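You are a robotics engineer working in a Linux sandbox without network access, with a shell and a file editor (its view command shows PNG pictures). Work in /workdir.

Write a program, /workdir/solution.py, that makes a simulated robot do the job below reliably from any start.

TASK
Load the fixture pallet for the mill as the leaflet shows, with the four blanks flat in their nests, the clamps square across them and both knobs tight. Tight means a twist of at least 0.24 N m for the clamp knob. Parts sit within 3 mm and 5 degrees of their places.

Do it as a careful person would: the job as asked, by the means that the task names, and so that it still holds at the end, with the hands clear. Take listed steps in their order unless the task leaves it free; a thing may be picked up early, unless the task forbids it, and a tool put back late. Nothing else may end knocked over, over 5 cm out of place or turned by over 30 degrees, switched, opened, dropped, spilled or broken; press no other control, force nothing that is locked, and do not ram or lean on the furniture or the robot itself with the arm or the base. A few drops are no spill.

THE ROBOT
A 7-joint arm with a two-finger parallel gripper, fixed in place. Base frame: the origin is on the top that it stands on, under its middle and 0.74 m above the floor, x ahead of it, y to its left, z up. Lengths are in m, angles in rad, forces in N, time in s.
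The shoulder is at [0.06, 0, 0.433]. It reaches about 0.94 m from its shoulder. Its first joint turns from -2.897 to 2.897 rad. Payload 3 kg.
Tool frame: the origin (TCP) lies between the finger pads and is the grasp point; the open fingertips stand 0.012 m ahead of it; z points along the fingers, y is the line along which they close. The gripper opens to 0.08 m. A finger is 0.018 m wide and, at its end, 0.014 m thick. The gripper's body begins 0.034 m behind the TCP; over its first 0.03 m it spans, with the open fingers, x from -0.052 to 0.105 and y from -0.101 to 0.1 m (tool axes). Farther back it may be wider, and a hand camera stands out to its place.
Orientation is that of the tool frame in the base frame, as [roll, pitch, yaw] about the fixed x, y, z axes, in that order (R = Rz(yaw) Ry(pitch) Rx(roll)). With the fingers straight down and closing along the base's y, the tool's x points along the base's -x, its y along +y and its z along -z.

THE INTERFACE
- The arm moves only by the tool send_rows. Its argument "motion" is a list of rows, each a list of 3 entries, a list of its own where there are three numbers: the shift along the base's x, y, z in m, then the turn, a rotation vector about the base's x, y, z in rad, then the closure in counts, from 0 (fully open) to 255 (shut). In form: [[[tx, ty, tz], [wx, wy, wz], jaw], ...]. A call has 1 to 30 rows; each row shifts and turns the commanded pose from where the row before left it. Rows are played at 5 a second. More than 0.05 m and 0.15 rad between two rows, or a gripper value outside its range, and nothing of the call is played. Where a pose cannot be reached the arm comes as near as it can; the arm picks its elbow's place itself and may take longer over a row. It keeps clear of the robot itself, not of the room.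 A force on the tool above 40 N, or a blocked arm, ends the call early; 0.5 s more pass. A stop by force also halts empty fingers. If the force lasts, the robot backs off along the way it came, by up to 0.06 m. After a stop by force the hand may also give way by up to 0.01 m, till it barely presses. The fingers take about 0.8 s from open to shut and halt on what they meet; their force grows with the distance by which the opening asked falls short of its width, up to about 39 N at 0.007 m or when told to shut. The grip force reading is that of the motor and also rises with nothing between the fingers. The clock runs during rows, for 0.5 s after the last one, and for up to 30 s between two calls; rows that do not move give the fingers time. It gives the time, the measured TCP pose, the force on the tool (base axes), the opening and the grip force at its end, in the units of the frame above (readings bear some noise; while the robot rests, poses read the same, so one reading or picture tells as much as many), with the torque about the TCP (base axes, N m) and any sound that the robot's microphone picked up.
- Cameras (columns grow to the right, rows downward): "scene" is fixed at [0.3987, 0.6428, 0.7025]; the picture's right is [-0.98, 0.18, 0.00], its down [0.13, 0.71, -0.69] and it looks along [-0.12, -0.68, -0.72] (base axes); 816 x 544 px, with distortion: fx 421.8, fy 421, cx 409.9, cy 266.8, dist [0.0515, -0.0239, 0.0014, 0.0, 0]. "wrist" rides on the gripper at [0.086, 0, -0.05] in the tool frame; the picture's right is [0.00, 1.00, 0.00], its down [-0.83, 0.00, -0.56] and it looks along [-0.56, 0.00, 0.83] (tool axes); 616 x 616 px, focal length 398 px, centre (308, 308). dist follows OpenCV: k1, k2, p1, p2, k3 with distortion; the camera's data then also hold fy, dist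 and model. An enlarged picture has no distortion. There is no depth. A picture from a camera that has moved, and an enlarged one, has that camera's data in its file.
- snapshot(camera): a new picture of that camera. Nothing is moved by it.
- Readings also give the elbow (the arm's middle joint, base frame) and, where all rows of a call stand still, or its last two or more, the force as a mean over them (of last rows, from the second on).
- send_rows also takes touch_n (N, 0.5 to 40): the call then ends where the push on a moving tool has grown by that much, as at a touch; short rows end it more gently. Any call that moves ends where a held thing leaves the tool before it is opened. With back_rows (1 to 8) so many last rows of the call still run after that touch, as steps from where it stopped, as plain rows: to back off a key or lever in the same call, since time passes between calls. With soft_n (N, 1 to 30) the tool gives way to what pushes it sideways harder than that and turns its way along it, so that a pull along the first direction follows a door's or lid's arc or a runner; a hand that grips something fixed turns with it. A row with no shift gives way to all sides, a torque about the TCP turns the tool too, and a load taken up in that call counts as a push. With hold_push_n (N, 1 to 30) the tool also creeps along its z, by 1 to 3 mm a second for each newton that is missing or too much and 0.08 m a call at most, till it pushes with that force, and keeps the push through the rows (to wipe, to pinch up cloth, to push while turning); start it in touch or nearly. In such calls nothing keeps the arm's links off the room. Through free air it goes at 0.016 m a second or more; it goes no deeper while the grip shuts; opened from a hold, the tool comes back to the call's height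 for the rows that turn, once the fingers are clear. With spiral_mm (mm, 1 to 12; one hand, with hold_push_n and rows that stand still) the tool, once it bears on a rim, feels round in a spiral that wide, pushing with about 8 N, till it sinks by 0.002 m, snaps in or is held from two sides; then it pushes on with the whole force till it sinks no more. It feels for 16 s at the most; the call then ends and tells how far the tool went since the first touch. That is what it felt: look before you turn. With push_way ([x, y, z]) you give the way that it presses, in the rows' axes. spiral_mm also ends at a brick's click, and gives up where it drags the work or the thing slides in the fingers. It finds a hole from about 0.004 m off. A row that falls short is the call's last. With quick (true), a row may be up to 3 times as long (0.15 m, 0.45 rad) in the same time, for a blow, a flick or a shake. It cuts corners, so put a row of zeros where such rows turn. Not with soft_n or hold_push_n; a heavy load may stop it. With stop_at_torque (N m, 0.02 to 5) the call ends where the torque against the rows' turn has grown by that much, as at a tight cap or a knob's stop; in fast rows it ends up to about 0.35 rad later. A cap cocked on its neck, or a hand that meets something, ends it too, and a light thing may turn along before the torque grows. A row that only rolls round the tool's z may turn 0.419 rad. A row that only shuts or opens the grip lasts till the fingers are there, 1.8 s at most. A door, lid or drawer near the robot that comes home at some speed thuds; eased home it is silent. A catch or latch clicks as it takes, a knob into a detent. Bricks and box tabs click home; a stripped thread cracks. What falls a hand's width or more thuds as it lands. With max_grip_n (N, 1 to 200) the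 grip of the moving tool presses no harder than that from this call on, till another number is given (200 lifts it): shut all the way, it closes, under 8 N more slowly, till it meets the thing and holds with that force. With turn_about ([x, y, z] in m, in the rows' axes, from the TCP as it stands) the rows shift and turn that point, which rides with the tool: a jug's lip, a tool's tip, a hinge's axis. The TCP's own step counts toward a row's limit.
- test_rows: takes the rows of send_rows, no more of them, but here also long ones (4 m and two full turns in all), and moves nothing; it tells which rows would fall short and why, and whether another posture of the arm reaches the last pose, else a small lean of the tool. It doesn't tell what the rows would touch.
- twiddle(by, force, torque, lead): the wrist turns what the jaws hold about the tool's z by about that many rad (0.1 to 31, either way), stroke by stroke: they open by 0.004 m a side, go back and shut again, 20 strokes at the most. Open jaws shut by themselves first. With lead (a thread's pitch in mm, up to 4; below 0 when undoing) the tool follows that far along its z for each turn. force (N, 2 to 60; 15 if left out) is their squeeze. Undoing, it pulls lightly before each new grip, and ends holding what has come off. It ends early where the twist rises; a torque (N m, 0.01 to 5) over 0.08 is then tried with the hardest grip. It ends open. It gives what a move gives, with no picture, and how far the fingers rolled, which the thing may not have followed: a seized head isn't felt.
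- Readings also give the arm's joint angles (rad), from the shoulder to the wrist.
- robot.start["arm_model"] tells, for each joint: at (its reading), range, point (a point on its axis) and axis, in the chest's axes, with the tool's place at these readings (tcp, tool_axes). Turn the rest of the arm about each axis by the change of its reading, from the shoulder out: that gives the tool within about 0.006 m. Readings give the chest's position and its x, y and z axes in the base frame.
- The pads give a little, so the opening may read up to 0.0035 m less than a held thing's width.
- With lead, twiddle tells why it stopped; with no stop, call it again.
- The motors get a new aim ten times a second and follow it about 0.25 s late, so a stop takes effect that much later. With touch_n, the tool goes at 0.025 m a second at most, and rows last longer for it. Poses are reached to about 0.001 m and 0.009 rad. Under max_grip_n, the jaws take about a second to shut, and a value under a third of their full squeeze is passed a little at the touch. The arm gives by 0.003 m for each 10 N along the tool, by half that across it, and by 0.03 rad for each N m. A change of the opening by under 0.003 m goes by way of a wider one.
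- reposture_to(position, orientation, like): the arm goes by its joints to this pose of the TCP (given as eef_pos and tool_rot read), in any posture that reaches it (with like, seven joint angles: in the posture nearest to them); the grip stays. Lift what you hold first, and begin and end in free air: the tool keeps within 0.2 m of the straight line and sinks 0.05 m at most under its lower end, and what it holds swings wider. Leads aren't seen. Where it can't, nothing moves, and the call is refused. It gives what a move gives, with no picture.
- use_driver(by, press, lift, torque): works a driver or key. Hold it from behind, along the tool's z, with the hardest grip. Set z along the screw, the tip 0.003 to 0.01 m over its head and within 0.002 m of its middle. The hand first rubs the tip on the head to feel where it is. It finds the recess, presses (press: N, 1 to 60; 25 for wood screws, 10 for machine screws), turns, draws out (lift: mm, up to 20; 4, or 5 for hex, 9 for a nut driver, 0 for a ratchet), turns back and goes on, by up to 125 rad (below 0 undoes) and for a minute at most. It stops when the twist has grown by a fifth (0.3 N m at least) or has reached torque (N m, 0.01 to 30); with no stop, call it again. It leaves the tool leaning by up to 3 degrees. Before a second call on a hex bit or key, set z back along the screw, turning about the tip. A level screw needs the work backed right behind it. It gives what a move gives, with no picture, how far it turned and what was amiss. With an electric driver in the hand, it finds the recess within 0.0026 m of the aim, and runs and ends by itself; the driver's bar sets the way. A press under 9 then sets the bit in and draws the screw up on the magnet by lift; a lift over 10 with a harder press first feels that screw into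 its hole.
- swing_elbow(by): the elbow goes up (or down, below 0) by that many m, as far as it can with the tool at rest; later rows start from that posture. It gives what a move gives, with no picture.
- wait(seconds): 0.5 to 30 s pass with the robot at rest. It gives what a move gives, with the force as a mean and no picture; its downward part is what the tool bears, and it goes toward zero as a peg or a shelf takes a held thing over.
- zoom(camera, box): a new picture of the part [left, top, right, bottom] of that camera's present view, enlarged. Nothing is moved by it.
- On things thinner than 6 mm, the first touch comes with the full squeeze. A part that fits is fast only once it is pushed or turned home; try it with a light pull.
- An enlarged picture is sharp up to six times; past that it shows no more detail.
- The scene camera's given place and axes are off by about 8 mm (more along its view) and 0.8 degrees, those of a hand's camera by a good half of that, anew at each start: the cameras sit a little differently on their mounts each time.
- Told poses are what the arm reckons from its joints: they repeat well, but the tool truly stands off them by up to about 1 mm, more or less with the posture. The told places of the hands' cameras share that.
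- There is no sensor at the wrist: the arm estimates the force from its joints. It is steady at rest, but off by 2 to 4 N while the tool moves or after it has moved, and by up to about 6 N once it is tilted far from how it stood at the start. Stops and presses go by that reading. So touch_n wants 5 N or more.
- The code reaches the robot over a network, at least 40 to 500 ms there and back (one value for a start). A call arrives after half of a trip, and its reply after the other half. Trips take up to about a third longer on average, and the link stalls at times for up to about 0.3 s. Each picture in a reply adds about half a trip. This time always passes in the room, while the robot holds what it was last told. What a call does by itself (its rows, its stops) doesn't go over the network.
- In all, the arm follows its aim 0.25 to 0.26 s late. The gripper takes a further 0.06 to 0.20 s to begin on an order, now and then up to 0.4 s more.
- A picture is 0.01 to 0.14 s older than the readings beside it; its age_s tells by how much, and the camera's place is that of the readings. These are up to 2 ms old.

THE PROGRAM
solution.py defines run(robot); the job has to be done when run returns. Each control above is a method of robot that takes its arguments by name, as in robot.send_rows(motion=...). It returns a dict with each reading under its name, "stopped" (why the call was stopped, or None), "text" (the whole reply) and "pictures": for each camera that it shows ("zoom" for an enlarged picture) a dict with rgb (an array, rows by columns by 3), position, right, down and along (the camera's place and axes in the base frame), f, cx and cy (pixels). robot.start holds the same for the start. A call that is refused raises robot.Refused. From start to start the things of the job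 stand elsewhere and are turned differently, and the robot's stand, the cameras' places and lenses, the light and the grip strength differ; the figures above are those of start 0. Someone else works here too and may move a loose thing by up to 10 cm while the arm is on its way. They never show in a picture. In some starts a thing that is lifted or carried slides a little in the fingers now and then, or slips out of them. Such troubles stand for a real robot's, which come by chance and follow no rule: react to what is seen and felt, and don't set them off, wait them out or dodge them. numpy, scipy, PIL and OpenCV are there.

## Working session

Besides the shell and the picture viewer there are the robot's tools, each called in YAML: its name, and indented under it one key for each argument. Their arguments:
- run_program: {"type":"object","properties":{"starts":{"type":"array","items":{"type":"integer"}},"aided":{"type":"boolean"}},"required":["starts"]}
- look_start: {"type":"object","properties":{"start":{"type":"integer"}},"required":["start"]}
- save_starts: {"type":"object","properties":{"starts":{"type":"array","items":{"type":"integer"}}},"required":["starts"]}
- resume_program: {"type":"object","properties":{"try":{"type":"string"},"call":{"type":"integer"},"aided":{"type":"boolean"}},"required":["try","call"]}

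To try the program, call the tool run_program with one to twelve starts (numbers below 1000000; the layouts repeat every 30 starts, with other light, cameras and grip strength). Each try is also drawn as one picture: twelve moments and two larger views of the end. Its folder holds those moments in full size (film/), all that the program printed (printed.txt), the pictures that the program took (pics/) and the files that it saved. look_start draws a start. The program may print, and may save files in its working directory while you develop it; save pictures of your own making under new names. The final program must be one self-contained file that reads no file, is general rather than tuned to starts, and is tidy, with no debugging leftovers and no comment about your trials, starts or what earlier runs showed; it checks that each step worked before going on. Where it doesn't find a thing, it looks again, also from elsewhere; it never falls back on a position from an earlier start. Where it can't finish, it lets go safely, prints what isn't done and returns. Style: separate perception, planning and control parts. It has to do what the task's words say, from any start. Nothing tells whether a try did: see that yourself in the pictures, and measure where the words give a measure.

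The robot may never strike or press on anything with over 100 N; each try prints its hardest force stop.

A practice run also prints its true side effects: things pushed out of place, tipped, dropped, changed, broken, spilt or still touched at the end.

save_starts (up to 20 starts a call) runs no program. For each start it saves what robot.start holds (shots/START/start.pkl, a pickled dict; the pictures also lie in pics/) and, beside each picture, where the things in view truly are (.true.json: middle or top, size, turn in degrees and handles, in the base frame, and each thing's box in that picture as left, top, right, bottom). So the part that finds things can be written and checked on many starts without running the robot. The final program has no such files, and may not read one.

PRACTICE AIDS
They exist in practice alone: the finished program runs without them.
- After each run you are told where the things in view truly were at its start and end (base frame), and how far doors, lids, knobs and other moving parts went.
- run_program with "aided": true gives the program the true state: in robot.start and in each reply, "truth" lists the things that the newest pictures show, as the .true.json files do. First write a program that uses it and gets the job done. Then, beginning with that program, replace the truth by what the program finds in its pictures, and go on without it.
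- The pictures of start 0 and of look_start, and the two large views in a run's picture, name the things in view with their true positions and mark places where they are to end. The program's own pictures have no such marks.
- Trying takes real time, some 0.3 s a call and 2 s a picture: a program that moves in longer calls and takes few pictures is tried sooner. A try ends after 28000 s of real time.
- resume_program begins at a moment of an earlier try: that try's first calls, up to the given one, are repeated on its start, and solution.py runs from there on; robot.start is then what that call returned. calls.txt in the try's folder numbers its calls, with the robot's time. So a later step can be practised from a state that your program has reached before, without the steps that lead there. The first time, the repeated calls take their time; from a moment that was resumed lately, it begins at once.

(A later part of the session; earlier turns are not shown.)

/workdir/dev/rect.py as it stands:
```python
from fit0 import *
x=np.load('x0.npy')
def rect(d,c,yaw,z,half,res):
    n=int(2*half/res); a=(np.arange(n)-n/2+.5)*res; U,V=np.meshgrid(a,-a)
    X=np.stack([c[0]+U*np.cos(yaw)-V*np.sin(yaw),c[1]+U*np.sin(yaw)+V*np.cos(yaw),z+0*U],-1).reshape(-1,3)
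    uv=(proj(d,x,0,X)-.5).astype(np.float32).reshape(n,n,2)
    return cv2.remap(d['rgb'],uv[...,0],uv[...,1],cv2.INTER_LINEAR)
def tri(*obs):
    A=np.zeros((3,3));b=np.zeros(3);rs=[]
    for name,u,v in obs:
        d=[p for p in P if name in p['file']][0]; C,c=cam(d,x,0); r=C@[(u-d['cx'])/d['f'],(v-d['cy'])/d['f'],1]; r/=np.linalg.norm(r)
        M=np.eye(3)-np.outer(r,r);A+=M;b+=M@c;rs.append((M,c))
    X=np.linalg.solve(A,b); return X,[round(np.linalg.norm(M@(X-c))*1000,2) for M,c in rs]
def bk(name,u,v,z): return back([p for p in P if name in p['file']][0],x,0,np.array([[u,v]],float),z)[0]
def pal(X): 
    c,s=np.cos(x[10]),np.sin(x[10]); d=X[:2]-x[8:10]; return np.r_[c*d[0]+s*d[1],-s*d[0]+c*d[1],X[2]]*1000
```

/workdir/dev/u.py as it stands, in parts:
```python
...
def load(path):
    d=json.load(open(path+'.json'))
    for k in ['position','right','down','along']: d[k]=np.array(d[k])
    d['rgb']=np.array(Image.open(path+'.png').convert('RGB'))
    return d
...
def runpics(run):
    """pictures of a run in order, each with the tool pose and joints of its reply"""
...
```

View /workdir/m0.png

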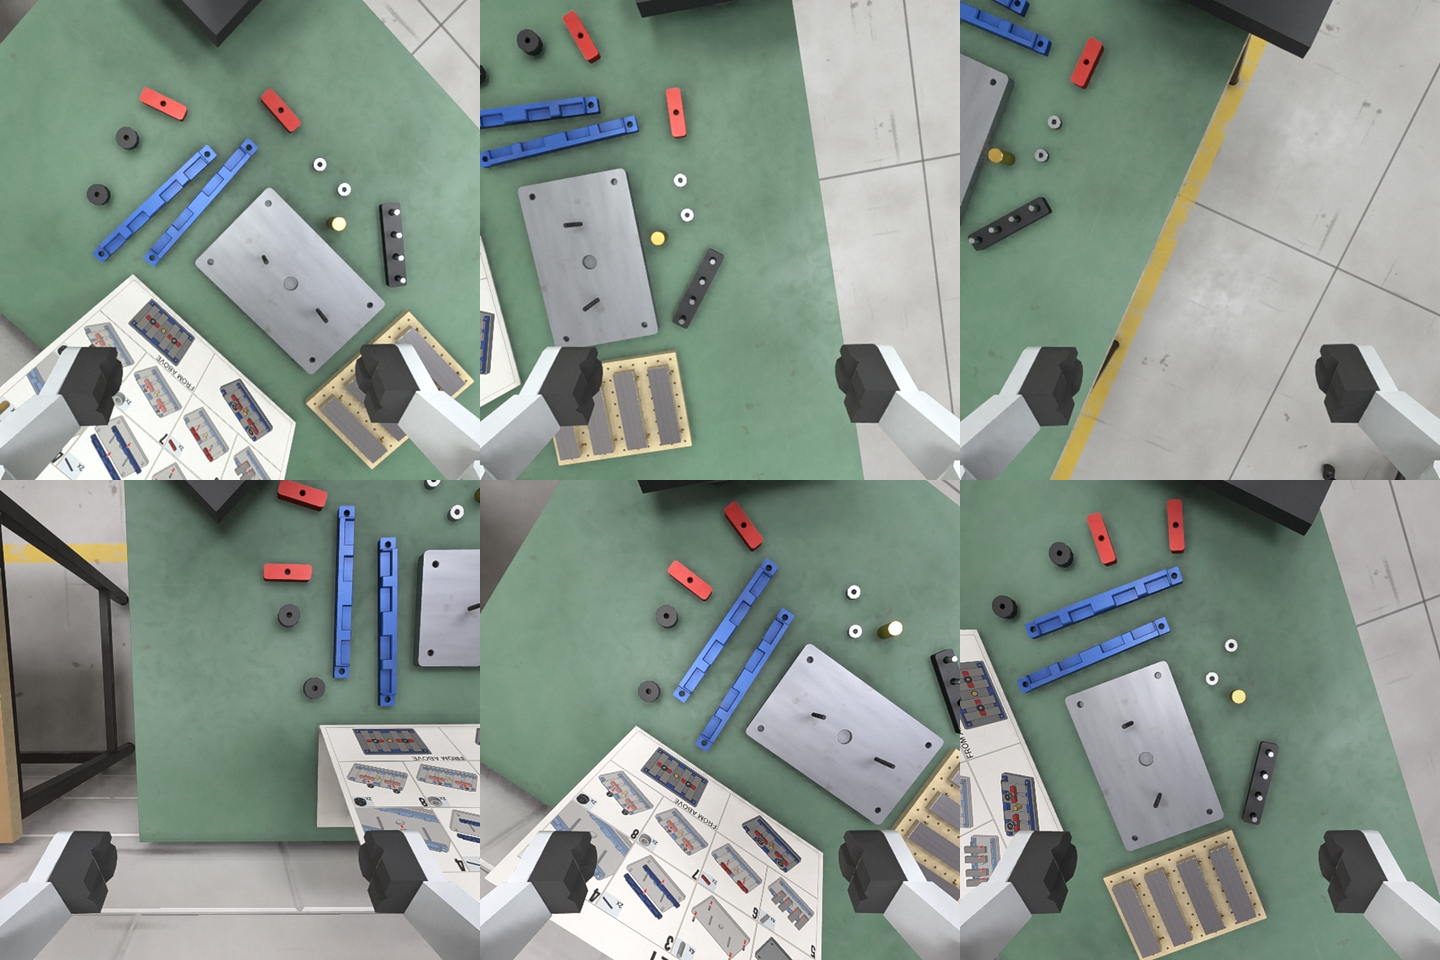

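```bash
cd /workdir/dev; cat > p1_geometry.py <<'E'
"""Loads the fixture pallet as its leaflet shows.

Dowel pins, nest bars, setting post, blanks, clamps, collars and knobs go on in that order.
The file has five parts: geometry, perception, planning, control and the job itself.
Poses are 4 x 4 matrices in the base frame; a part's origin is the middle of its underside.
"""
from dataclasses import dataclass, field
from itertools import product

import cv2
import numpy as np
from scipy.optimize import least_squares
from scipy.spatial.transform import Rotation

# ======================================================================================
# Geometry: poses, and the shapes of the hand and the parts
# ======================================================================================

MM = 0.001
DEG = np.pi / 180
UP = np.array([0.0, 0.0, 1.0])


def pose_of(position=(0, 0, 0), turn=(0, 0, 0)):
    """The pose with that position and rotation vector."""
    pose = np.eye(4)
    pose[:3, :3] = Rotation.from_rotvec(turn).as_matrix()
    pose[:3, 3] = position
    return pose


def level_pose(x, y, z, yaw=0.0):
    return pose_of((x, y, z), (0, 0, yaw))


def shifted(pose, shift):
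    """The pose moved along the base axes."""
    return pose_of(shift) @ pose


def apply(pose, points):
    return np.asarray(points) @ pose[:3, :3].T + pose[:3, 3]


def inverse(pose):
    return np.linalg.inv(pose)


def turn_between(start, end):
    """The rotation vector, in the base axes, that takes one orientation to the other."""
    return Rotation.from_matrix(end[:3, :3] @ start[:3, :3].T).as_rotvec()


def yaw_of(pose):
    return np.arctan2(pose[1, 0], pose[0, 0])


def lean_of(pose):
    """The angle between a part's own z and the vertical."""
    return np.arccos(np.clip(pose[2, 2], -1, 1))


def wrap(angle, period=2 * np.pi):
    return (angle + period / 2) % period - period / 2


def apart(first, second):
    """The level distance between two poses."""
    return np.linalg.norm(first[:2, 3] - second[:2, 3])


def block(x, y, z):
    """A box, as pose and half sizes, from three ranges in mm."""
    low, high = np.sort(np.array([x, y, z], float), axis=1).T * MM
    return pose_of((low + high) / 2), (high - low) / 2


def placed(pose, boxes):
    return [(pose @ centre, half) for centre, half in boxes]


def box_distance(box, points):
    """How far the points are outside the box (below zero inside)."""
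    centre, half = box
    excess = np.abs((points - centre[:3, 3]) @ centre[:3, :3]) - half
    return np.linalg.norm(np.maximum(excess, 0), axis=1) + np.minimum(excess.max(axis=1), 0)


def box_hides(box, eye, points):
    """Which of the points lie behind the box, seen from the eye."""
    centre, half = box
    start = (eye - centre[:3, 3]) @ centre[:3, :3]
    rays = (points - eye) @ centre[:3, :3] + 1e-12
    first, second = (-half - start) / rays, (half - start) / rays
    enters, leaves = np.minimum(first, second).max(axis=1), np.maximum(first, second).min(axis=1)
    return (enters < leaves) & (leaves > 0) & ((1 - enters) * np.linalg.norm(rays, axis=1) > 1.5 * MM)


# An edge is an array of samples: point, tangent, and the normals of the two faces that meet there.

def line(start, end, side=UP, other=UP, step=3.0):
    start, end = np.array(start, float), np.array(end, float)
    length = np.linalg.norm(end - start)
    count = max(3, int(length / step))
    points = start + np.outer((np.arange(count) + 0.5) / count, end - start)
    rest = np.tile(np.r_[(end - start) / length, side, other], (count, 1))
    return np.c_[points * MM, rest]


def circle(radius, z, x=0.0, y=0.0, faces=(0, 1), count=32):
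    """`faces` is the normal, as (outward, upward), of the face that must be seen for it to show."""
    angle = (np.arange(count) + 0.5) * 2 * np.pi / count
    outward = np.c_[np.cos(angle), np.sin(angle), np.zeros(count)]
    normals = faces[0] * outward + faces[1] * UP
    return np.c_[(np.array([x, y, z]) + radius * outward) * MM, np.cross(UP, outward), normals, normals]


def outline(length, width, z, corner=0.0, foot=False, step=3.0):
    """A rectangle's edges; those of a foot show only below a side that faces the camera."""
    edges = []
    for sign in (-1, 1):
        x, y = length / 2, width / 2
        long_side, short_side = ((0, sign, 0), (sign, 0, 0)) if foot else (UP, UP)
        edges.append(line((corner - x, sign * y, z), (x - corner, sign * y, z), long_side, long_side, step))
        edges.append(line((sign * x, corner - y, z), (sign * x, y - corner, z), short_side, short_side,
                          min(step, 1.5)))
    return edges


def bore(radius, z, x=0.0, y=0.0, chamfer=1.0):
    """The two rims of a chamfered hole."""
    return [circle(radius + chamfer, z, x, y), circle(radius, z - chamfer, x, y, faces=(-1, 1))]


def round_body(radius, height, chamfer):
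    return [circle(radius - chamfer, height), circle(radius, height - chamfer, faces=(1, 1)),
            circle(radius, chamfer, faces=(1, 0))]


@dataclass(eq=False)
class Kind:
    """A kind of thing: its size in mm, and what the camera and the hand can meet of it."""
    name: str
    size: tuple
    colour: str
    edges: list
    posts: list = field(default_factory=list)    # upright cylinders: x, y, radius, from z, to z
    boxes: list = None
    period: float = np.pi                        # the turn after which it is alike; 0 if round

    def __post_init__(self):
        length, width, height = self.size
        self.edges = np.vstack(self.edges)
        self.length, self.width, self.height = np.array(self.size) * MM
        if self.boxes is None and self.period:
            self.boxes = [block((-length / 2, length / 2), (-width / 2, width / 2), (0, height))]
        elif self.boxes is None:
            centre, half = block((-width / 2, width / 2), (-width * 0.21, width * 0.21), (0, height))
            self.boxes = [(centre @ level_pose(0, 0, 0, k * np.pi / 4), half) for k in range(4)]


HOLE_X, HOLE_Y = 130.0, 72.5        # the pallet's corner holes, mm
STUD_X, STUD_TOP = 69.0, 76.0
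NEST_X = (-98.0, -40.0, 40.0, 98.0)
CORNERS = [(x * HOLE_X, y * HOLE_Y) for y in (1, -1) for x in (1, -1)]
RACK_X = (-60.0, -20.0, 20.0, 60.0)
LEAFLET_LEAN = 25 * DEG


def nest_bar_edges():
    """The nests open toward -y."""
    edges = [line((-119, 12.5, 18), (119, 12.5, 18))] + outline(282, 25, 0, 3, foot=True, step=5)
    for sign in (-1, 1):
        edges += bore(5.2, 12, sign * HOLE_X, chamfer=0.8)
        edges.append(line((sign * 141, -10, 12), (sign * 141, 10, 12), step=1.5))
        edges += [line((sign * 123, y, 12), (sign * 138, y, 12)) for y in (-12.5, 12.5)]
    for x in NEST_X:
        edges.append(line((x - 20, 4.9, 18), (x + 20, 4.9, 18)))
        edges.append(line((x - 18, -12.5, 12), (x + 18, -12.5, 12)))
        edges += [line((x + side, -10, 18), (x + side, 4, 18), step=1.5) for side in (-21.1, 21.1)]
    return edges


PALLET = Kind('pallet', (300, 190, 20), 'grey',
              outline(300, 190, 20, 10, step=4) + outline(300, 190, 0, 10, foot=True, step=12)
              + bore(12.3, 20) + [rim for x, y in CORNERS for rim in bore(5.2, 20, x, y)],
              posts=[(x, 0, 3.9, 22, STUD_TOP - 2) for x in (-STUD_X, STUD_X)],
              boxes=[block((-150, 150), (-95, 95), (0, 20))]
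              + [block((x - 4, x + 4), (-4, 4), (20, STUD_TOP)) for x in (-STUD_X, STUD_X)])
RACK = Kind('pin rack', (146, 30, 13), 'dark',
            outline(146, 30, 13, 5) + outline(146, 30, 0, 5, foot=True))
LEAFLET = Kind('leaflet', (420, 14, 1), 'white', [line((-205, -7, 1), (205, -7, 1))], period=2 * np.pi,
               boxes=[(pose_of((0, -7 * MM, 0), (-LEAFLET_LEAN, 0, 0)) @ centre, half)
                      for centre, half in [block((-215, 215), (0, 200), (0, 310))]])
PIN = Kind('dowel pin', (10, 10, 28), 'grey', round_body(5, 28, 1), [(0, 0, 5, 2, 26)], period=0)
NEST_BAR = Kind('nest bar', (282, 25, 18), 'blue', nest_bar_edges(), period=2 * np.pi,
                boxes=[block((-141, 141), (-12.5, 12.5), (0, 12)), block((-120, 120), (3, 12.5), (12, 18))]
                + [block(x, (-12.5, 3), (12, 18)) for x in ((-20.5, 20.5), (59.5, 78.5), (-59.5, -78.5))])
POST = Kind('setting post', (24, 24, 38), 'brass', round_body(12, 38, 1), [(0, 0, 12, 2, 36)], period=0)
BLANK = Kind('blank', (150, 38, 12), 'grey', outline(150, 38, 12, 1) + outline(150, 38, 0, 1, foot=True))
CLAMP = Kind('bridge clamp', (80, 24, 14), 'red',
             outline(80, 24, 14, 4, step=2) + outline(80, 24, 0, 4, foot=True) + bore(4.3, 14))
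COLLAR = Kind('thrust collar', (22, 22, 10), 'grey', round_body(11, 10, 0.7) + bore(4.3, 10),
              [(0, 0, 11, 1, 9)], period=0)
KNOB = Kind('clamp knob', (35, 35, 22), 'dark', [circle(17, 22, count=64)] + bore(4.0, 22),
            [(0, 0, 17.5, 9, 21)], period=0)

# The hand, in the tool frame. The camera's mount is refined from pictures of the pallet.
FINGERTIP = 12 * MM
NOMINAL_MOUNT = pose_of((0.086, 0, -0.05), (0, -np.arctan2(0.562, 0.827), 0)) @ level_pose(0, 0, 0, np.pi / 2)
HAND_BODY = [block((-21, 21), (-101, 101), (-105, -34)), block((-52, -21), (-17, 17), (-90, -46)),
             block((70, 105), (-17, 17), (-90, -50)), block((-48, 48), (-48, 48), (-220, -105))]
PLATFORM = block((-250, 150), (-132, 218), (68, 100))
SHOULDER = np.array([0.06, 0.0, 0.433])


def finger_boxes(opening):
    gap = opening / MM / 2
    return [box for side in (-1, 1) for box in (
        block((-9, 9), (side * gap, side * (gap + 14)), (-8, 12)),
        block((-10, 10), (side * (gap + 5), side * (gap + 20)), (-16, -8)),
        block((-11, 11), (side * (gap + 5), side * (gap + 26)), (-36, -16)))]


E
cat > p2_perception.py <<'E'
# ======================================================================================
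# Perception: colours give a first guess, the edges of a part's shape give its pose
# ======================================================================================

class Camera:
    """What is known of the wrist camera: its mount on the hand and how it renders the mat."""

    def __init__(self):
        self.mount = NOMINAL_MOUNT
        self.mat = None

    def learn_mat(self, views):
        hues = np.vstack([view.hues[::4, ::4].reshape(-1, 3) for view in views])
        green = (hues[:, 0] > 0.12) & (np.abs(hues[:, 1]) < 0.45)
        self.mat = np.median(hues[green, :2], axis=0) if green.any() else np.array([0.27, -0.05])


class View:
    """One picture of the wrist camera, with the hand's pose at that time."""

    def __init__(self, camera, picture, tool, opening):
        self.camera, self.tool = camera, tool
        self.focal, self.centre = picture['f'], np.array([picture['cx'], picture['cy']]) - 0.5
        self.rgb = picture['rgb']
        self.extent = np.array(self.rgb.shape[1::-1])
        self.fingers = [(centre, half + 0.7 * MM) for centre, half in placed(tool, finger_boxes(opening))]
        self.tones = np.log(self.rgb.astype(np.float32) + 16)
        red, green, blue = cv2.split(cv2.GaussianBlur(self.tones, (0, 0), 0.8))
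        self.hues = cv2.merge([green - (red + blue) / 2, red - blue, (red + green + blue) / 3])
        self._slopes = {}

    @property
    def eye(self):
        return self.tool @ self.camera.mount

    def project(self, points, eye=None):
        local = apply(inverse(self.eye if eye is None else eye), points)
        return self.centre + self.focal * local[:, :2] / np.maximum(local[:, 2:], 1e-3)

    def shows(self, points, hiders=(), border=4):
        pixels = self.project(points)
        shown = ((pixels > border) & (pixels < self.extent - 1 - border)).all(axis=1)
        for box in [*self.fingers, *hiders]:
            shown[shown] = ~box_hides(box, self.eye[:3, 3], points[shown])
        return shown

    def pixel_size(self, point):
        return np.linalg.norm(point - self.eye[:3, 3]) / self.focal

    def contrast(self, pixels, normals, blur):
        """How strongly the picture changes across (rather than along) edges through those pixels."""
        if blur not in self._slopes:
            smooth = cv2.GaussianBlur(self.tones, (0, 0), blur)
            dx, dy = (cv2.Sobel(smooth, cv2.CV_32F, *order, scale=blur / 8) for order in ((1, 0), (0, 1)))
            self._slopes[blur] = cv2.merge([(dx * dx - dy * dy).mean(axis=2), (2 * dx * dy).mean(axis=2)])
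        slopes = cv2.remap(self._slopes[blur], pixels.astype(np.float32), None, cv2.INTER_LINEAR)
        nx, ny = normals[:, :1], normals[:, 1:]
        return np.sqrt(np.maximum(slopes[..., 0] * (nx * nx - ny * ny) + slopes[..., 1] * 2 * nx * ny, 0))

    def colour_map(self, colour):
        """From 0 to 1 for each pixel: how well it has that colour, judged against the green mat."""
        def ramp(value, low, high):
            return np.clip((value - low) / (high - low), 0, 1).astype(np.float32)

        mat_green, mat_warm = self.camera.mat
        green, warm, light = cv2.split(self.hues)
        warm = warm - mat_warm
        is_mat = ramp(green - mat_green, -0.2, -0.11) * ramp(np.abs(warm), 0.4, 0.25)
        light = light - np.median(light[is_mat > 0.9] if (is_mat > 0.9).mean() > 0.02 else light)
        grey = ramp(green - mat_green, -0.11, -0.2) * ramp(np.abs(warm - 0.03), 0.33, 0.2)
        return {'mat': lambda: is_mat,
                'grey': lambda: grey,
                'dark': lambda: grey * ramp(light, 0.1, -0.15),
                'white': lambda: grey * ramp(light, 0.1, 0.3),
                'blue': lambda: ramp(warm, -0.3, -0.5),
                'red': lambda: ramp(warm, 0.4, 0.6) * ramp(green - mat_green, -0.35, -0.5),
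                'brass': lambda: ramp(warm, 0.3, 0.55) * ramp(green - mat_green, -0.35, -0.22)}[colour]()


def first_guesses(view, kind, floor, around, radius, most=6):
    """Level poses within the radius where the picture has the kind's colour in the kind's outline."""
    cell = np.clip(kind.width / 12, 1 * MM, 5 * MM)
    rim = np.clip(kind.width / 5, 4 * MM, 12 * MM)
    half = int((radius + kind.length / 2 + 2 * rim) / cell)
    x, y = np.meshgrid(*[np.arange(-half, half + 1) * cell] * 2)
    ground = np.c_[x.ravel() + around[0], y.ravel() + around[1], np.full(x.size, floor + kind.height)]
    pixels = view.project(ground).reshape(*x.shape, 2).astype(np.float32)
    shown = view.shows(ground, border=0).reshape(x.shape).astype(np.float32)
    match = cv2.remap(view.colour_map(kind.colour), pixels, None, cv2.INTER_LINEAR) * shown
    reach = int(np.hypot(kind.length, kind.width) / 2 / cell + rim / cell) + 2
    u, v = np.meshgrid(*[np.arange(-reach, reach + 1) * cell] * 2)
    step = np.clip(kind.width / kind.length / 4, 1 * DEG, 3 * DEG)
    best, best_yaw = np.zeros(x.shape), np.zeros(x.shape)
    for yaw in np.arange(0, np.pi, step) if kind.period else [0.0]:
        along, across = u * np.cos(yaw) + v * np.sin(yaw), v * np.cos(yaw) - u * np.sin(yaw)
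        outside = np.maximum(np.abs(along) - kind.length / 2, np.abs(across) - kind.width / 2)
        if not kind.period:
            outside = np.hypot(u, v) - kind.width / 2
        inner, outer = outside < 0, (outside > 0) & (outside < rim)
        kernel = (inner / inner.sum() - outer / outer.sum()).astype(np.float32)
        score = cv2.filter2D(match, -1, kernel, borderType=cv2.BORDER_CONSTANT)
        best_yaw[score > best] = yaw
        best = np.maximum(best, score)
    best[np.hypot(x, y) > radius] = 0
    guesses = []
    while len(guesses) < most and best.max() > 0.25:
        at = np.unravel_index(best.argmax(), best.shape)
        guess = level_pose(x[at] + around[0], y[at] + around[1], floor, best_yaw[at])
        guesses.append(guess)
        local = apply(inverse(guess), ground).reshape(*x.shape, 3)
        best[(np.abs(local[..., 0]) < 0.7 * kind.length) & (np.abs(local[..., 1]) < 0.8 * kind.width)] = 0
    return guesses


def visible_edges(view, kind, pose, hiders):
    """The samples of the kind's edges that show: points in its own frame, and normals in the picture."""
    eye = apply(inverse(pose), view.eye[:3, 3])
    edges = [kind.edges]
    for x, y, radius, low, high in kind.posts:
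        toward = eye[:2] / MM - (x, y)
        spread = np.arccos(min(1.0, radius / np.linalg.norm(toward)))
        for angle in np.arctan2(toward[1], toward[0]) + np.array([-spread, spread]):
            foot = (x + radius * np.cos(angle), y + radius * np.sin(angle))
            edges.append(line((*foot, low), (*foot, high), (*toward, 0), (*toward, 0), step=1.5))
    edges = np.vstack(edges)
    sight = eye - edges[:, :3]
    sight /= np.linalg.norm(sight, axis=1, keepdims=True)
    facing = np.maximum((sight * edges[:, 6:9]).sum(axis=1), (sight * edges[:, 9:]).sum(axis=1)) > 0.1
    edges = edges[facing & (np.abs((sight * edges[:, 3:6]).sum(axis=1)) < 0.97)]
    edges = edges[view.shows(apply(pose, edges[:, :3]), hiders)]
    points = edges[:, :3]
    along = view.project(apply(pose, points + 0.1 * MM * edges[:, 3:6])) - view.project(apply(pose, points))
    along /= np.linalg.norm(along, axis=1, keepdims=True) + 1e-12
    return points, along[:, ::-1] * (-1, 1)


def pixel_shifts(view, pose, points):
    """How the points move in the picture for each of the six small moves of the part in its own frame."""
    pixels = view.project(apply(pose, points))
    moved = [view.project(apply(pose @ pose_of(move[:3], move[3:]), points)) for move in np.eye(6) * 1e-5]
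    return pixels, (np.stack(moved, axis=2) - pixels[..., None]) / 1e-5


EDGE_CONTRAST = 0.012


def search(view, kind, pose, span, hiders, blur):
    """The pose within the span (six half widths) at which the kind's edges lie best on the picture's."""
    points, normals = visible_edges(view, kind, pose, hiders)
    if len(points) < 12:
        return pose
    pixels, shifts = pixel_shifts(view, pose, points)
    pace = np.sqrt((shifts ** 2).sum(axis=1).mean(axis=0))
    counts = np.where(span > 0, np.ceil(span * pace / blur), 0).astype(int)
    while np.prod(2 * counts + 1) > 8000:
        counts[counts.argmax()] -= 1
    moves = np.array(list(product(*[np.linspace(-s, s, 2 * n + 1) if n else [0] for s, n in zip(span, counts)])))
    tried = pixels[:, None] + np.einsum('ijk,mk->imj', shifts, moves)
    contrast = view.contrast(tried, normals, blur)
    score = (contrast / (contrast + 2.5 * EDGE_CONTRAST)).mean(axis=0)
    score -= 0.01 * ((moves / np.maximum(span, 1e-9)) ** 2).sum(axis=1)
    move = moves[score.argmax()]
    return pose @ pose_of(move[:3], move[3:])


def match_edges(view, kind, pose, hiders, window):
    """For each visible edge sample the nearest edge in the picture: points, normals, pixels, weights."""
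    points, normals = visible_edges(view, kind, pose, hiders)
    if len(points) == 0:
        return points, normals, normals, np.zeros(0)
    pixels = view.project(apply(pose, points))
    offsets = np.arange(-window - 0.5, window + 0.6, 0.5)
    profile = view.contrast(pixels[:, None] + offsets[:, None] * normals[:, None], normals, 1.0)
    before, here, after = profile[:, :-2], profile[:, 1:-1], profile[:, 2:]
    ridge = np.where((here >= before) & (here > after), here / (here + 2.5 * EDGE_CONTRAST), 0)
    at = np.arange(len(points)), (ridge * np.exp(-(offsets[1:-1] / window) ** 2)).argmax(axis=1)
    bend = np.minimum(before[at] - 2 * here[at] + after[at], -1e-9)
    offset = offsets[1:-1][at[1]] + 0.25 * np.clip((before[at] - after[at]) / bend, -1, 1)
    weights = np.where(here[at] > 0.5 * EDGE_CONTRAST, ridge[at], 0)
    return points, normals, pixels + offset[:, None] * normals, weights


@dataclass
class Fit:
    pose: np.ndarray
    support: float      # from 0 to 1: how much of the expected edges the picture shows
    samples: int


def fit_pose(view, kind, guess, span, slack=None, hiders=()):
    """Fits a kind's pose to a picture.

    `span` is searched by steps; `slack` is how far the polishing may then stray from the guess.
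    Both give six figures for the part's own x, y, z (mm) and the turns about them (degrees).
    """
    units = np.array([MM] * 3 + [DEG] * 3)
    slack = np.array(span if slack is None else slack) * units
    span = np.array(span) * units
    pixel = view.pixel_size(guess[:3, 3])
    pose = guess
    if span[:3].max() > 8 * pixel:
        pose = search(view, kind, pose, span, hiders, 2.0)
        span = np.minimum(span, np.r_[[4 * pixel] * 3, [8 * pixel / kind.length] * 3])
    pose = search(view, kind, pose, span, hiders, 1.0)
    stiffness = np.diag(1 / np.maximum(slack, 1e-7) ** 2)
    for window in (2.5, 2.0, 1.5, 1.5):
        points, normals, found, weights = match_edges(view, kind, pose, hiders, window)
        if len(points) < 12:
            return Fit(guess, 0.0, len(points))
        pixels, shifts = pixel_shifts(view, pose, points)
        rows, misses = np.einsum('ij,ijk->ik', normals, shifts), ((found - pixels) * normals).sum(axis=1)
        strayed = inverse(guess) @ pose
        strayed = np.r_[strayed[:3, 3], turn_between(np.eye(4), strayed)]
        move = np.zeros(6)
        for _ in range(4):
            trust = weights / (1 + ((misses - rows @ move) / 0.6) ** 2)
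            move = np.linalg.solve(rows.T @ (rows * trust[:, None]) + stiffness,
                                   rows.T @ (trust * misses) - stiffness @ strayed)
        pose = pose @ pose_of(move[:3], move[3:])
    support = (weights * (np.abs(misses - rows @ move) < 1.0)).mean()
    return Fit(pose, support, len(points))


def colour_share(view, kind, pose, colour=None, hiders=()):
    """How much of the visible top of a part at that pose has the colour."""
    grid = np.array(list(product(np.linspace(-0.42, 0.42, 15), np.linspace(-0.42, 0.42, 9))))
    if not kind.period:
        grid = grid[np.hypot(*grid.T) < 0.4]
    points = apply(pose, np.c_[grid * (kind.length, kind.width), np.full(len(grid), kind.height)])
    points = points[view.shows(points, hiders)]
    if len(points) < 10:
        return 0.0
    columns, rows = np.rint(view.project(points)).astype(int).T
    return view.colour_map(colour or kind.colour)[rows, columns].mean()


def fit_level(view, kind, guess, reach, hiders=()):
    """Fits a part that stands level at a known height, up to `reach` mm from the guess."""
    turn = min(8.0, 2 * reach * MM / kind.length / DEG) if kind.period else 0
    flips = (0, np.pi) if kind.period > np.pi else (0,)
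    fits = [fit_pose(view, kind, guess @ level_pose(0, 0, 0, flip), (reach, reach, 0, 0, 0, turn), hiders=hiders)
            for flip in flips]
    return max(fits, key=lambda fit: fit.support)


def calibrate(camera, views, pallet):
    """Finds the camera's true mount and the pallet's pose together. Returns the pose and the misfit in pixels."""
    prior = np.array([6 * MM] * 3 + [0.6 * DEG] * 3 + [0.1, 0.1, 3 * MM, 0.05 * DEG, 0.05 * DEG, 1.0])
    start = pallet
    change = np.zeros(12)

    def misses(trial):
        mount, pose = NOMINAL_MOUNT @ pose_of(trial[:3], trial[3:6]), start @ pose_of(trial[6:9], trial[9:])
        return np.concatenate([((view.project(apply(pose, points), view.tool @ mount) - found) * normals).sum(axis=1)
                               * np.sqrt(weights) for view, (points, normals, found, weights) in zip(views, matches)])

    for span in ((12, 12, 0, 0, 0, 1.5), (2, 2, 0, 0, 0, 0.3)):
        matches = [match_edges(view, PALLET, fit_pose(view, PALLET, pallet, span, (12, 12, 10, 1, 1, 2)).pose, (), 1.5)
                   for view in views]
        change = least_squares(lambda trial: np.r_[misses(trial), trial / prior], change, x_scale=prior,
                               loss='soft_l1', f_scale=0.5).x
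        camera.mount = NOMINAL_MOUNT @ pose_of(change[:3], change[3:6])
        pallet = start @ pose_of(change[6:9], change[9:])
    return level_pose(*pallet[:3, 3], yaw_of(pallet)), np.sqrt(np.mean(misses(change) ** 2))


E
cat > tu.py <<'E'
from u import *
exec(open('p1_geometry.py').read()+open('p2_perception.py').read())
def mkviews(run,cam):
    out=[]
    for d in runpics(run):
        T=np.eye(4);T[:3,:3]=d['R'];T[:3,3]=d['p']; v=View(cam,d,T,d['w']); v.file=d['file']; out.append(v)
    return out
def draw(img,view,kind,pose,col=(255,0,255),k=1,hiders=()):
    pts,n=visible_edges(view,kind,pose,hiders)
    for u,v in view.project(apply(pose,pts)): cv2.circle(img,(int(((u+.5)*k-.5)*16),int(((v+.5)*k-.5)*16)),10,col,-1,cv2.LINE_AA,4)
def ps(p): return '(%.1f %.1f %.1f; %.1f)'%(*p[:3,3]*1000,yaw_of(p)/DEG)
E
cat > t1.py <<'E'
from tu import *
import time
print(NOMINAL_MOUNT)
cam=Camera(); V=[v for v in mkviews('../runs/004_start0',cam) if 'wrist' in v.file]; cam.learn_mat(V); print(cam.mat)
t=time.time(); pal,rms=calibrate(cam,V[:4],level_pose(0.574,0.134,0,0.785)); print(ps(pal),rms,time.time()-t, (inverse(NOMINAL_MOUNT)@cam.mount)[:3,3]*1000,turn_between(NOMINAL_MOUNT,cam.mount)*1000)
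for v in V: 
    f=fit_pose(v,PALLET,pal,(3,3,0,0,0,0.5)); print(v.file[-13:],ps(f.pose),round(f.support,2),f.samples)
for s in [2,13]:
    cam=Camera(); V=mkviews(f'../runs/006_start{s}',cam); cam.learn_mat(V); print(cam.mat)
    v=V[0] if s==2 else V[2]
    for kind,fl in [(PALLET,0),(RACK,0),(LEAFLET,0),(NEST_BAR,0),(POST,0),(BLANK,0.012),(CLAMP,0),(COLLAR,0),(KNOB,0)]:
        t=time.time(); G=first_guesses(v,kind,fl,v.eye[:2,3],0.5); t1=time.time()-t
        F=[fit_level(v,kind,g,10) for g in G]
        print(kind.name,'%.1f %.1f'%(t1,time.time()-t),' '.join('%s s%.2f c%.2f'%(ps(f.pose),f.support,colour_share(v,kind,f.pose)) for f in F))
E
python3 t1.py
```

```text
[[ 0.     -0.8271 -0.5621  0.086 ]
 [ 1.      0.      0.      0.    ]
 [ 0.     -0.5621  0.8271 -0.05  ]
 [ 0.      0.      0.      1.    ]]
[0.1413 0.0031]
(572.6 134.3 -0.2; 44.7) 0.437293119700252 1.2794899940490723 [ 1.5799 -0.0479  0.8751] [ 4.3748 -2.6096  5.0896]
004_wrist.png (572.5 134.3 -0.2; 44.7) 0.76 754
013_wrist.png (572.7 134.3 -0.2; 44.7) 0.75 818
024_wrist.png (572.6 134.4 -0.2; 44.6) 0.77 817
033_wrist.png (572.7 134.1 -0.2; 44.7) 0.71 783
043_wrist.png (572.9 133.5 -0.2; 44.8) 0.67 456
050_wrist.png (573.0 133.4 -0.2; 44.6) 0.63 876
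056_wrist.png (572.7 133.6 -0.2; 44.7) 0.77 338
063_wrist.png (572.3 133.4 -0.2; 44.7) 0.72 217
069_wrist.png (572.4 133.0 -0.2; 44.7) 0.62 871
076_wrist.png (571.4 134.1 -0.2; 44.6) 0.69 131
079_wrist.png (572.1 133.8 -0.2; 44.7) 0.74 637
083_wrist.png (571.3 136.2 -0.2; 44.6) 0.56 278
086_wrist.png (572.7 134.3 -0.2; 44.6) 0.92 88
090_wrist.png (573.8 135.0 -0.2; 44.7) 0.75 274
[ 0.1689 -0.0585]
pallet 0.2 0.8 (502.9 -316.4 -0.0; 0.3) s0.79 c0.70 (601.1 -619.5 0.0; 40.8) s0.16 c0.52 (434.1 -590.5 0.0; -5.0) s0.22 c0.53
pin rack 0.6 0.7 (586.9 -140.5 0.0; 143.1) s0.62 c0.59 (102.1 -72.9 0.0; 38.1) s0.08 c0.39 (791.7 -425.8 -0.0; -1.3) s0.28 c0.43
leaflet 8.5 8.5 
nest bar 1.4 1.9 (288.4 -330.0 -0.0; -87.0) s0.72 c1.00 (231.9 -388.8 -0.0; 87.2) s0.69 c1.00
setting post 0.1 0.1 (481.0 -186.2 -0.0; 0.0) s0.73 c0.00
blank 0.4 0.7 (785.4 -427.6 12.0; -1.1) s0.57 c0.79 (578.3 -142.8 12.0; 142.9) s0.62 c0.57 (574.1 -240.7 12.0; 0.3) s0.35 c0.75 (575.8 -390.9 12.0; 0.3) s0.27 c0.70 (630.9 -296.4 12.0; 90.7) s0.30 c0.73 (427.6 -241.4 12.0; 0.5) s0.43 c0.69
bridge clamp 0.8 0.8 (276.5 -119.4 0.0; -2.2) s0.83 c0.98 (127.3 -252.4 0.0; 19.6) s0.72 c0.93
thrust collar 0.2 0.2 (451.0 -132.6 0.0; -0.0) s0.68 c0.61 (389.3 -133.5 -0.0; 0.0) s0.69 c0.60 (847.0 -213.9 0.0; -0.0) s0.19 c0.21 (759.8 -375.3 0.0; -0.0) s0.17 c0.78 (723.2 -368.0 -0.0; 0.0) s0.26 c0.52 (822.4 -212.9 0.0; -0.0) s0.24 c0.17
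clamp knob 0.1 0.1 (153.1 -442.8 0.0; -0.0) s0.66 c0.59 (124.0 -337.1 0.0; -0.0) s0.59 c0.55 (606.8 -159.6 -0.0; 0.0) s0.30 c0.58 (575.2 -135.7 -0.0; 0.0) s0.29 c0.57 (544.2 -112.0 -0.0; 0.0) s0.24 c0.53 (720.4 -365.8 -0.0; -0.0) s0.22 c0.45
[ 0.1474 -0.0577]
pallet 0.2 0.9 (577.0 136.6 0.0; 45.1) s0.81 c0.62 (117.9 368.3 0.0; 32.7) s0.07 c0.44 (725.3 291.4 -0.0; 46.8) s0.20 c0.43
pin rack 0.5 0.6 (533.0 342.4 0.0; 12.5) s0.56 c0.58 (81.8 156.0 -0.0; 106.4) s0.09 c0.58
leaflet 6.7 6.7 
nest bar 1.4 2.0 (450.6 -21.7 -0.0; -42.6) s0.74 c0.99 (361.4 -40.4 -0.0; 134.9) s0.76 c1.00
setting post 0.1 0.1 (408.5 235.8 -0.0; 0.0) s0.89 c0.61
blank 0.4 0.7 (724.7 377.5 12.0; 46.4) s0.60 c0.77 (771.1 333.5 12.0; 46.4) s0.56 c0.76 (863.7 245.5 12.0; 46.2) s0.63 c0.75 (817.5 289.4 12.0; 46.3) s0.62 c0.75 (531.7 336.8 12.0; 12.4) s0.45 c0.51 (86.6 149.8 12.0; 90.2) s0.45 c0.64
bridge clamp 0.8 0.9 (267.1 -83.5 -0.0; 43.0) s0.80 c0.99 (195.6 20.5 0.0; 28.2) s0.79 c0.99
thrust collar 0.2 0.2 (745.0 -36.8 -0.0; 0.0) s0.29 c0.56 (333.1 189.1 -0.0; 0.0) s0.81 c0.37 (399.0 183.0 0.0; -0.0) s0.81 c0.38 (814.7 397.9 0.0; -0.0) s0.17 c0.53 (772.6 438.2 -0.0; 0.0) s0.19 c0.77 (865.4 349.2 -0.0; -0.0) s0.16 c0.71
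clamp knob 0.1 0.1 (319.9 -133.3 0.0; -0.0) s0.66 c0.59 (439.0 -187.6 0.0; -0.0) s0.66 c0.61 (489.2 331.7 0.0; -0.0) s0.25 c0.60 (550.2 344.3 0.0; 0.0) s0.37 c0.56 (568.2 347.6 -0.0; 0.0) s0.26 c0.62 (56.5 208.3 -0.0; -0.0) s0.13 c0.64
```

```bash
cd /workdir/dev; cat > t2.py <<'E'
from tu import *
run='../runs/004_start0'
cam=Camera(); D=[d for d in runpics(run) if 'wrist' in d['file']]; V=[v for v in mkviews(run,cam) if 'wrist' in v.file]
pal,rms=calibrate(cam,V[:4],level_pose(0.574,0.134,0,0.785))
M=[match_edges(v,PALLET,fit_pose(v,PALLET,pal,(3,3,0,0,0,.5),(5,5,5,1,1,1)).pose,(),1.5) for v in V]
am=pickle.load(open(run+'/log.pkl','rb'))[0]['arm_model']
def fk(q):
    T=np.eye(4)
    for a,p,dq in zip(am['axis'],am['point'],q-np.array(am['at'])):
        p=np.array(p)+[0,0,0.433]; T=T@pose_of(p)@pose_of(turn=np.array(a)/np.linalg.norm(a)*dq)@pose_of(-p)
    return T
T0=np.eye(4);T0[:3,:3]=np.array(am['tool_axes']).T;T0[:3,3]=np.array(am['tcp'])+[0,0,.433]
for v,d in zip(V,D):
    C=np.eye(4);C[:3,:3]=np.c_[d['right'],d['down'],d['along']];C[:3,3]=d['position'];v.t0=C@inverse(NOMINAL_MOUNT);v.q=d['q']
    print(v.tool[:3,3],'cam-tool',(v.t0-v.tool)[:3,3]*1000,turn_between(v.tool,v.t0)*1000,'fk-tool',((fk(v.q)@T0)-v.tool)[:3,3]*1000,v.q)
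for mode in [0,1]:
  for joints in [0,1]:
    prior=np.r_[[6e-3]*3,[.01]*3,.1,.1,3e-3,[2e-3]*2,1,[2e-3 if joints else 1e-7]*7]
    def res(x,per=False):
        m=NOMINAL_MOUNT@pose_of(x[:3],x[3:6]);P=pal@pose_of(x[6:9],x[9:12]);o=[]
        for v,(pt,n,f,w) in zip(V,M):
            T=fk(v.q+x[12:])@inverse(fk(v.q))@(v.tool if mode else v.t0)
            o.append(((v.project(apply(P,pt),T@m)-f)*n).sum(1)*np.sqrt(w))
        return o if per else np.r_[np.concatenate(o),x/prior]
    s=least_squares(res,np.zeros(19),x_scale=prior,loss='soft_l1',f_scale=.5)
    print(mode,joints,s.cost,np.round(s.x*1000,1),np.round([np.sqrt((o**2).mean()) for o in res(s.x,True)],2))
E
python3 t2.py
```

```text
[0.5958 0.1562 0.2027] cam-tool [ 0.4992 -0.4692 -0.2044] [ 1.5142 -0.4407  2.0408] fk-tool [ 0.0639  0.0154 -0.2566] [ 0.675  0.648 -0.367  1.77  -0.007  1.237 -0.454]
[0.5505 0.1595 0.2019] cam-tool [ 0.6833 -0.694  -0.5226] [1.2345 0.411  1.589 ] fk-tool [-0.3838  0.0197 -0.4676] [ 0.806  0.387 -0.508  2.255  0.545  0.705  0.66 ]
[0.5859 0.1028 0.2022] cam-tool [ 0.3753 -0.9808 -0.3532] [ 2.4254 -0.5204  1.8186] fk-tool [-0.4851 -0.0148 -0.6701] [ 0.503  0.363 -0.278  2.283 -0.161  0.501 -1.536]
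[0.4989 0.1078 0.186 ] cam-tool [ 0.2753 -0.6447 -0.2022] [2.6938 0.2798 1.2858] fk-tool [-0.0885  0.58    0.4292] [ 0.677  0.237 -0.37   2.597  0.375  0.25  -0.391]
[0.4482 0.0525 0.1479] cam-tool [ 0.6879 -0.4975 -0.4738] [1.8873 1.1237 0.673 ] fk-tool [-0.6417 -0.0522 -0.3639] [ 0.77   0.447 -0.496  2.381 -0.099  0.887 -0.44 ]
[ 0.3751 -0.0201  0.1409] cam-tool [ 0.6473 -0.9365 -0.3816] [ 0.8925 -0.1747  1.6896] fk-tool [ 0.2734 -0.0689 -0.1425] [-0.84   0.34   0.916  2.862  1.178 -0.162 -1.932]
[0.4793 0.0841 0.1235] cam-tool [ 0.818  -0.2814 -0.6131] [0.9974 0.7281 1.8847] fk-tool [-0.1697  0.2683 -0.1581] [ 0.876  0.827 -0.532  1.943 -0.005  1.347 -0.469]
[0.4003 0.1456 0.1398] cam-tool [ 0.8376 -0.6488 -0.0137] [1.6237 0.9809 0.8263] fk-tool [-0.1303 -0.5134 -0.0762] [ 0.97   0.48  -0.538  2.363  0.326  1.002 -0.204]
[0.3035 0.111  0.1322] cam-tool [ 0.4921 -0.5129 -0.4992] [2.3196 0.2607 0.5258] fk-tool [0.019  0.1003 0.0959] [ 1.623  0.375 -0.78   2.838  2.182  0.209 -1.628]
[0.5252 0.3363 0.1288] cam-tool [ 0.7171 -0.483  -0.3104] [1.4693 0.4996 1.9702] fk-tool [ 0.2951 -0.107   0.3872] [ 1.093  1.007 -0.653  1.508  0.635  1.47  -0.122]
[0.456  0.3569 0.1284] cam-tool [ 0.9497 -0.505  -0.4557] [2.3609 0.7019 0.4071] fk-tool [-0.3296 -0.6903 -0.7992] [ 1.801  0.934 -0.944  2.161  1.016  0.66   1.04 ]
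[0.7429 0.3567 0.1994] cam-tool [ 0.4046 -0.5767 -0.1634] [1.4376 0.7557 2.4461] fk-tool [-0.3098  0.1854  0.0799] [ 0.644  1.391 -0.651  0.457  0.639  1.555 -0.037]
[0.6879 0.3312 0.1761] cam-tool [ 0.1367 -0.6122 -0.4223] [2.2068 0.1074 1.8694] fk-tool [-0.721  -0.1019 -1.3658] [ 1.14   0.976 -0.771  1.627  0.937  0.735 -0.436]
[0.6432 0.0921 0.3214] cam-tool [ 0.4396 -0.2971 -0.3489] [1.0248 0.1794 1.0426] fk-tool [-0.3407  0.3954 -0.3483] [ 1.429  0.789 -1.365  2.068  0.817  0.929  0.476]
0 0 509.1618694943669 [ 0.6  0.2  1.  -1.6 -3.8 -3.   0.1 -0.7 -0.7  1.4 -1.   6.8  0.   0.  -0.   0.  -0.   0.   0. ] [0.44 0.39 0.5  0.37 0.41 0.53 0.42 0.45 0.42 0.54 0.48 0.72 0.23 0.51]
0 1 500.63095051818823 [ 0.8  0.2  1.  -1.4 -4.3 -2.7 -0.  -0.6 -0.7  1.5 -0.4  6.6  0.   0.2  0.  -0.  -0.2  0.2 -0. ] [0.43 0.4  0.48 0.38 0.42 0.52 0.43 0.45 0.41 0.51 0.47 0.67 0.19 0.51]
1 0 540.0462528232774 [ 0.7  0.5  0.6 -1.  -3.6 -3.3 -0.  -0.1  0.1  0.7  0.5  5.6 -0.  -0.   0.  -0.  -0.   0.   0. ] [0.46 0.39 0.51 0.46 0.44 0.57 0.42 0.46 0.45 0.65 0.41 0.72 0.3  0.51]
1 1 491.97771538404294 [ 1.   0.5  0.6 -1.2 -4.6 -2.6  0.   0.   0.3  0.   1.   5.4 -0.   0.   0.2 -0.3 -0.7  0.4  0. ] [0.44 0.39 0.48 0.38 0.47 0.54 0.43 0.45 0.43 0.59 0.4  0.62 0.19 0.51]
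```

```bash
cd /workdir/dev; cat > t3.py <<'E'
from tu import *
import collections
S=collections.defaultdict(list)
for i in range(20):
    s=pickle.load(open(f'../shots/{i}/start.pkl','rb')); T=np.eye(4);T[:3,:3]=Rot.from_euler('xyz',s['tool_rot']).as_matrix();T[:3,3]=s['eef_pos']
    cam=Camera(); v=View(cam,s['pictures']['wrist'],T,0.08); h=v.hues.reshape(-1,3); m=(h[:,0]>0.07)&(np.abs(h[:,1])<0.35); mat=np.median(h[m],0)
    print(i,np.round(mat,2),np.round(np.percentile(h[m,0],[5,95]),2),end=' | ' if i%3<2 else '\n')
print()
out=[]
for s in [2,3,8,13]:
    cam=Camera(); V=mkviews(f'../runs/006_start{s}',cam); v=V[0] if s==2 else [w for w in V if w.tool[1,3]>0.1][0]
    h=v.hues; m=(h[...,0]>0.07)&(np.abs(h[...,1])<0.35); mat=np.median(h[m],0); print(mat)
    import matplotlib
E
python3 t3.py 2>&1 | head -9
cat > t3.py <<'E'
from tu import *
ims=[]
for s in [2,3,8,13]:
    cam=Camera(); V=mkviews(f'../runs/006_start{s}',cam); v=V[0] if s==2 else [w for w in V if w.tool[1,3]>0.1][0]
    h=v.hues; m=(h[...,0]>0.07)&(np.abs(h[...,1])<0.35); mat=np.median(h[m],0); print(s,mat)
    cam.mat=mat[:2]
    T=[t for c in ['scene','wrist'] for t in json.load(open(f'../shots/{s}/pics/000_{c}.true.json'))['things']]
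    seen=set()
    for t in T:
        kind={'nest bar':NEST_BAR,'bar blank':BLANK,'setting post':POST,'bridge clamp':CLAMP,'thrust collar':COLLAR,'clamp knob':KNOB}.get(t['name'])
        if kind is None or kind in seen: continue
        seen.add(kind); f=fit_level(v,kind,level_pose(*t['centre'][:2],t['foot_top_z'][0],t['yaw']*DEG),14)
        pts=np.array([[0.33,0,1],[-0.33,0,1],[0.2,0.3,1],[-.2,-.3,1]])*(kind.length,kind.width,kind.height)
        if kind is BLANK: pts=np.r_[pts,[[0,0.028,0],[0.03,-0.028,0]]]
        c,r=np.rint(v.project(apply(f.pose,pts))).astype(int).T
        print('  ',kind.name,np.round(np.median(h[r,c][:4],0)-mat,2),np.round(h[r,c][4:]-mat,2).tolist())
E
python3 t3.py
python3 -c "
from rect import *
# leaflet lean
d=[p for p in P if '090_' in p['file']][0]; C,c=cam(d,x,0)
a,b=bk('090_',122,223,0),bk('090_',548,185,0); e=(b-a)/np.linalg.norm(b-a); r=C@[(95-308)/398.1,(555-308)/398.1,1]
t=((a-c)@e)/(r@e); X=c+t*r; print(np.linalg.norm(b-a),X,np.linalg.norm(X-a),np.degrees(np.arccos(X[2]/np.linalg.norm(X-a))))
"
```

```text
0 [ 0.16 -0.    4.88] [0.13 0.18] | 1 [ 0.15 -0.04  4.72] [0.11 0.18] | 2 [ 0.16 -0.06  4.98] [0.13 0.2 ]
3 [ 0.15 -0.01  4.7 ] [0.13 0.17] | 4 [ 0.16 -0.07  4.97] [0.12 0.18] | 5 [ 0.15 -0.09  4.94] [0.09 0.17]
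6 [ 0.15 -0.05  4.78] [0.11 0.19] | 7 [0.18 0.02 4.76] [0.12 0.2 ] | 8 [0.16 0.01 5.05] [0.13 0.18]
9 [0.16 0.09 4.75] [0.13 0.18] | 10 [0.17 0.06 4.93] [0.13 0.2 ] | 11 [0.16 0.03 4.83] [0.11 0.19]
12 [ 0.17 -0.03  4.78] [0.11 0.19] | 13 [ 0.16 -0.06  4.9 ] [0.11 0.18] | 14 [ 0.17 -0.02  4.73] [0.11 0.19]
15 [ 0.15 -0.1   4.74] [0.12 0.18] | 16 [ 0.14 -0.09  4.91] [0.09 0.17] | 17 [0.15 0.1  4.83] [0.12 0.17]
18 [ 0.15 -0.08  4.89] [0.13 0.17] | 19 [ 0.15 -0.03  4.91] [0.11 0.18] | 
[ 0.1644 -0.0574  4.9819]
Traceback (most recent call last):
2 [ 0.1644 -0.0574  4.9819]
   nest bar [-0.23 -0.62  0.13] []
   blank [-0.18  0.04  0.15] [[-0.1599999964237213, 0.029999999329447746, 0.49000000953674316], [0.0, 0.0, 0.009999999776482582]]
   setting post [-0.09  0.21  0.56] []
   bridge clamp [-0.58  0.99 -0.15] []
   thrust collar [-0.16  0.05  0.61] []
   clamp knob [-0.16  0.04 -0.38] []
3 [ 0.1454 -0.0108  4.6914]
   nest bar [-0.24 -0.69  0.05] []
   blank [-0.19  0.04  0.09] [[-0.10000000149011612, 0.3400000035762787, 0.23999999463558197], [-0.10999999940395355, 0.3199999928474426, 0.3400000035762787]]
   setting post [0.03 0.64 0.51] []
   bridge clamp [-0.57  0.96 -0.04] []
   thrust collar [-0.16  0.02  0.73] []
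   clamp knob [-0.17  0.04 -0.38] []
8 [0.1498 0.0132 5.0006]
   nest bar [-0.24 -0.69  0.03] []
   blank [-0.18  0.04  0.25] [[-0.10999999940395355, 0.3199999928474426, 0.28999999165534973], [-0.10999999940395355, 0.3100000023841858, 0.36000001430511475]]
   setting post [0.08 0.48 0.43] []
   bridge clamp [-0.57  0.93 -0.02] []
   thrust collar [-0.15 -0.01  0.59] []
   clamp knob [-0.18  0.03 -0.38] []
13 [ 0.1483 -0.0593  4.871 ]
   nest bar [-0.23 -0.69  0.09] []
   blank [-0.18  0.05 -0.04] [[-0.10000000149011612, 0.33000001311302185, 0.23000000417232513], [-0.10000000149011612, 0.33000001311302185, 0.25999999046325684]]
   setting post [0.01 0.45 0.54] []
   bridge clamp [-0.57  0.97 -0.14] []
   thrust collar [-0.15  0.05  0.67] []
   clamp knob [-0.16  0.04 -0.35] []
0.4232414827945699 [ 0.7112 -0.2344  0.2616] 0.30294348430277773 30.300093249124824
```

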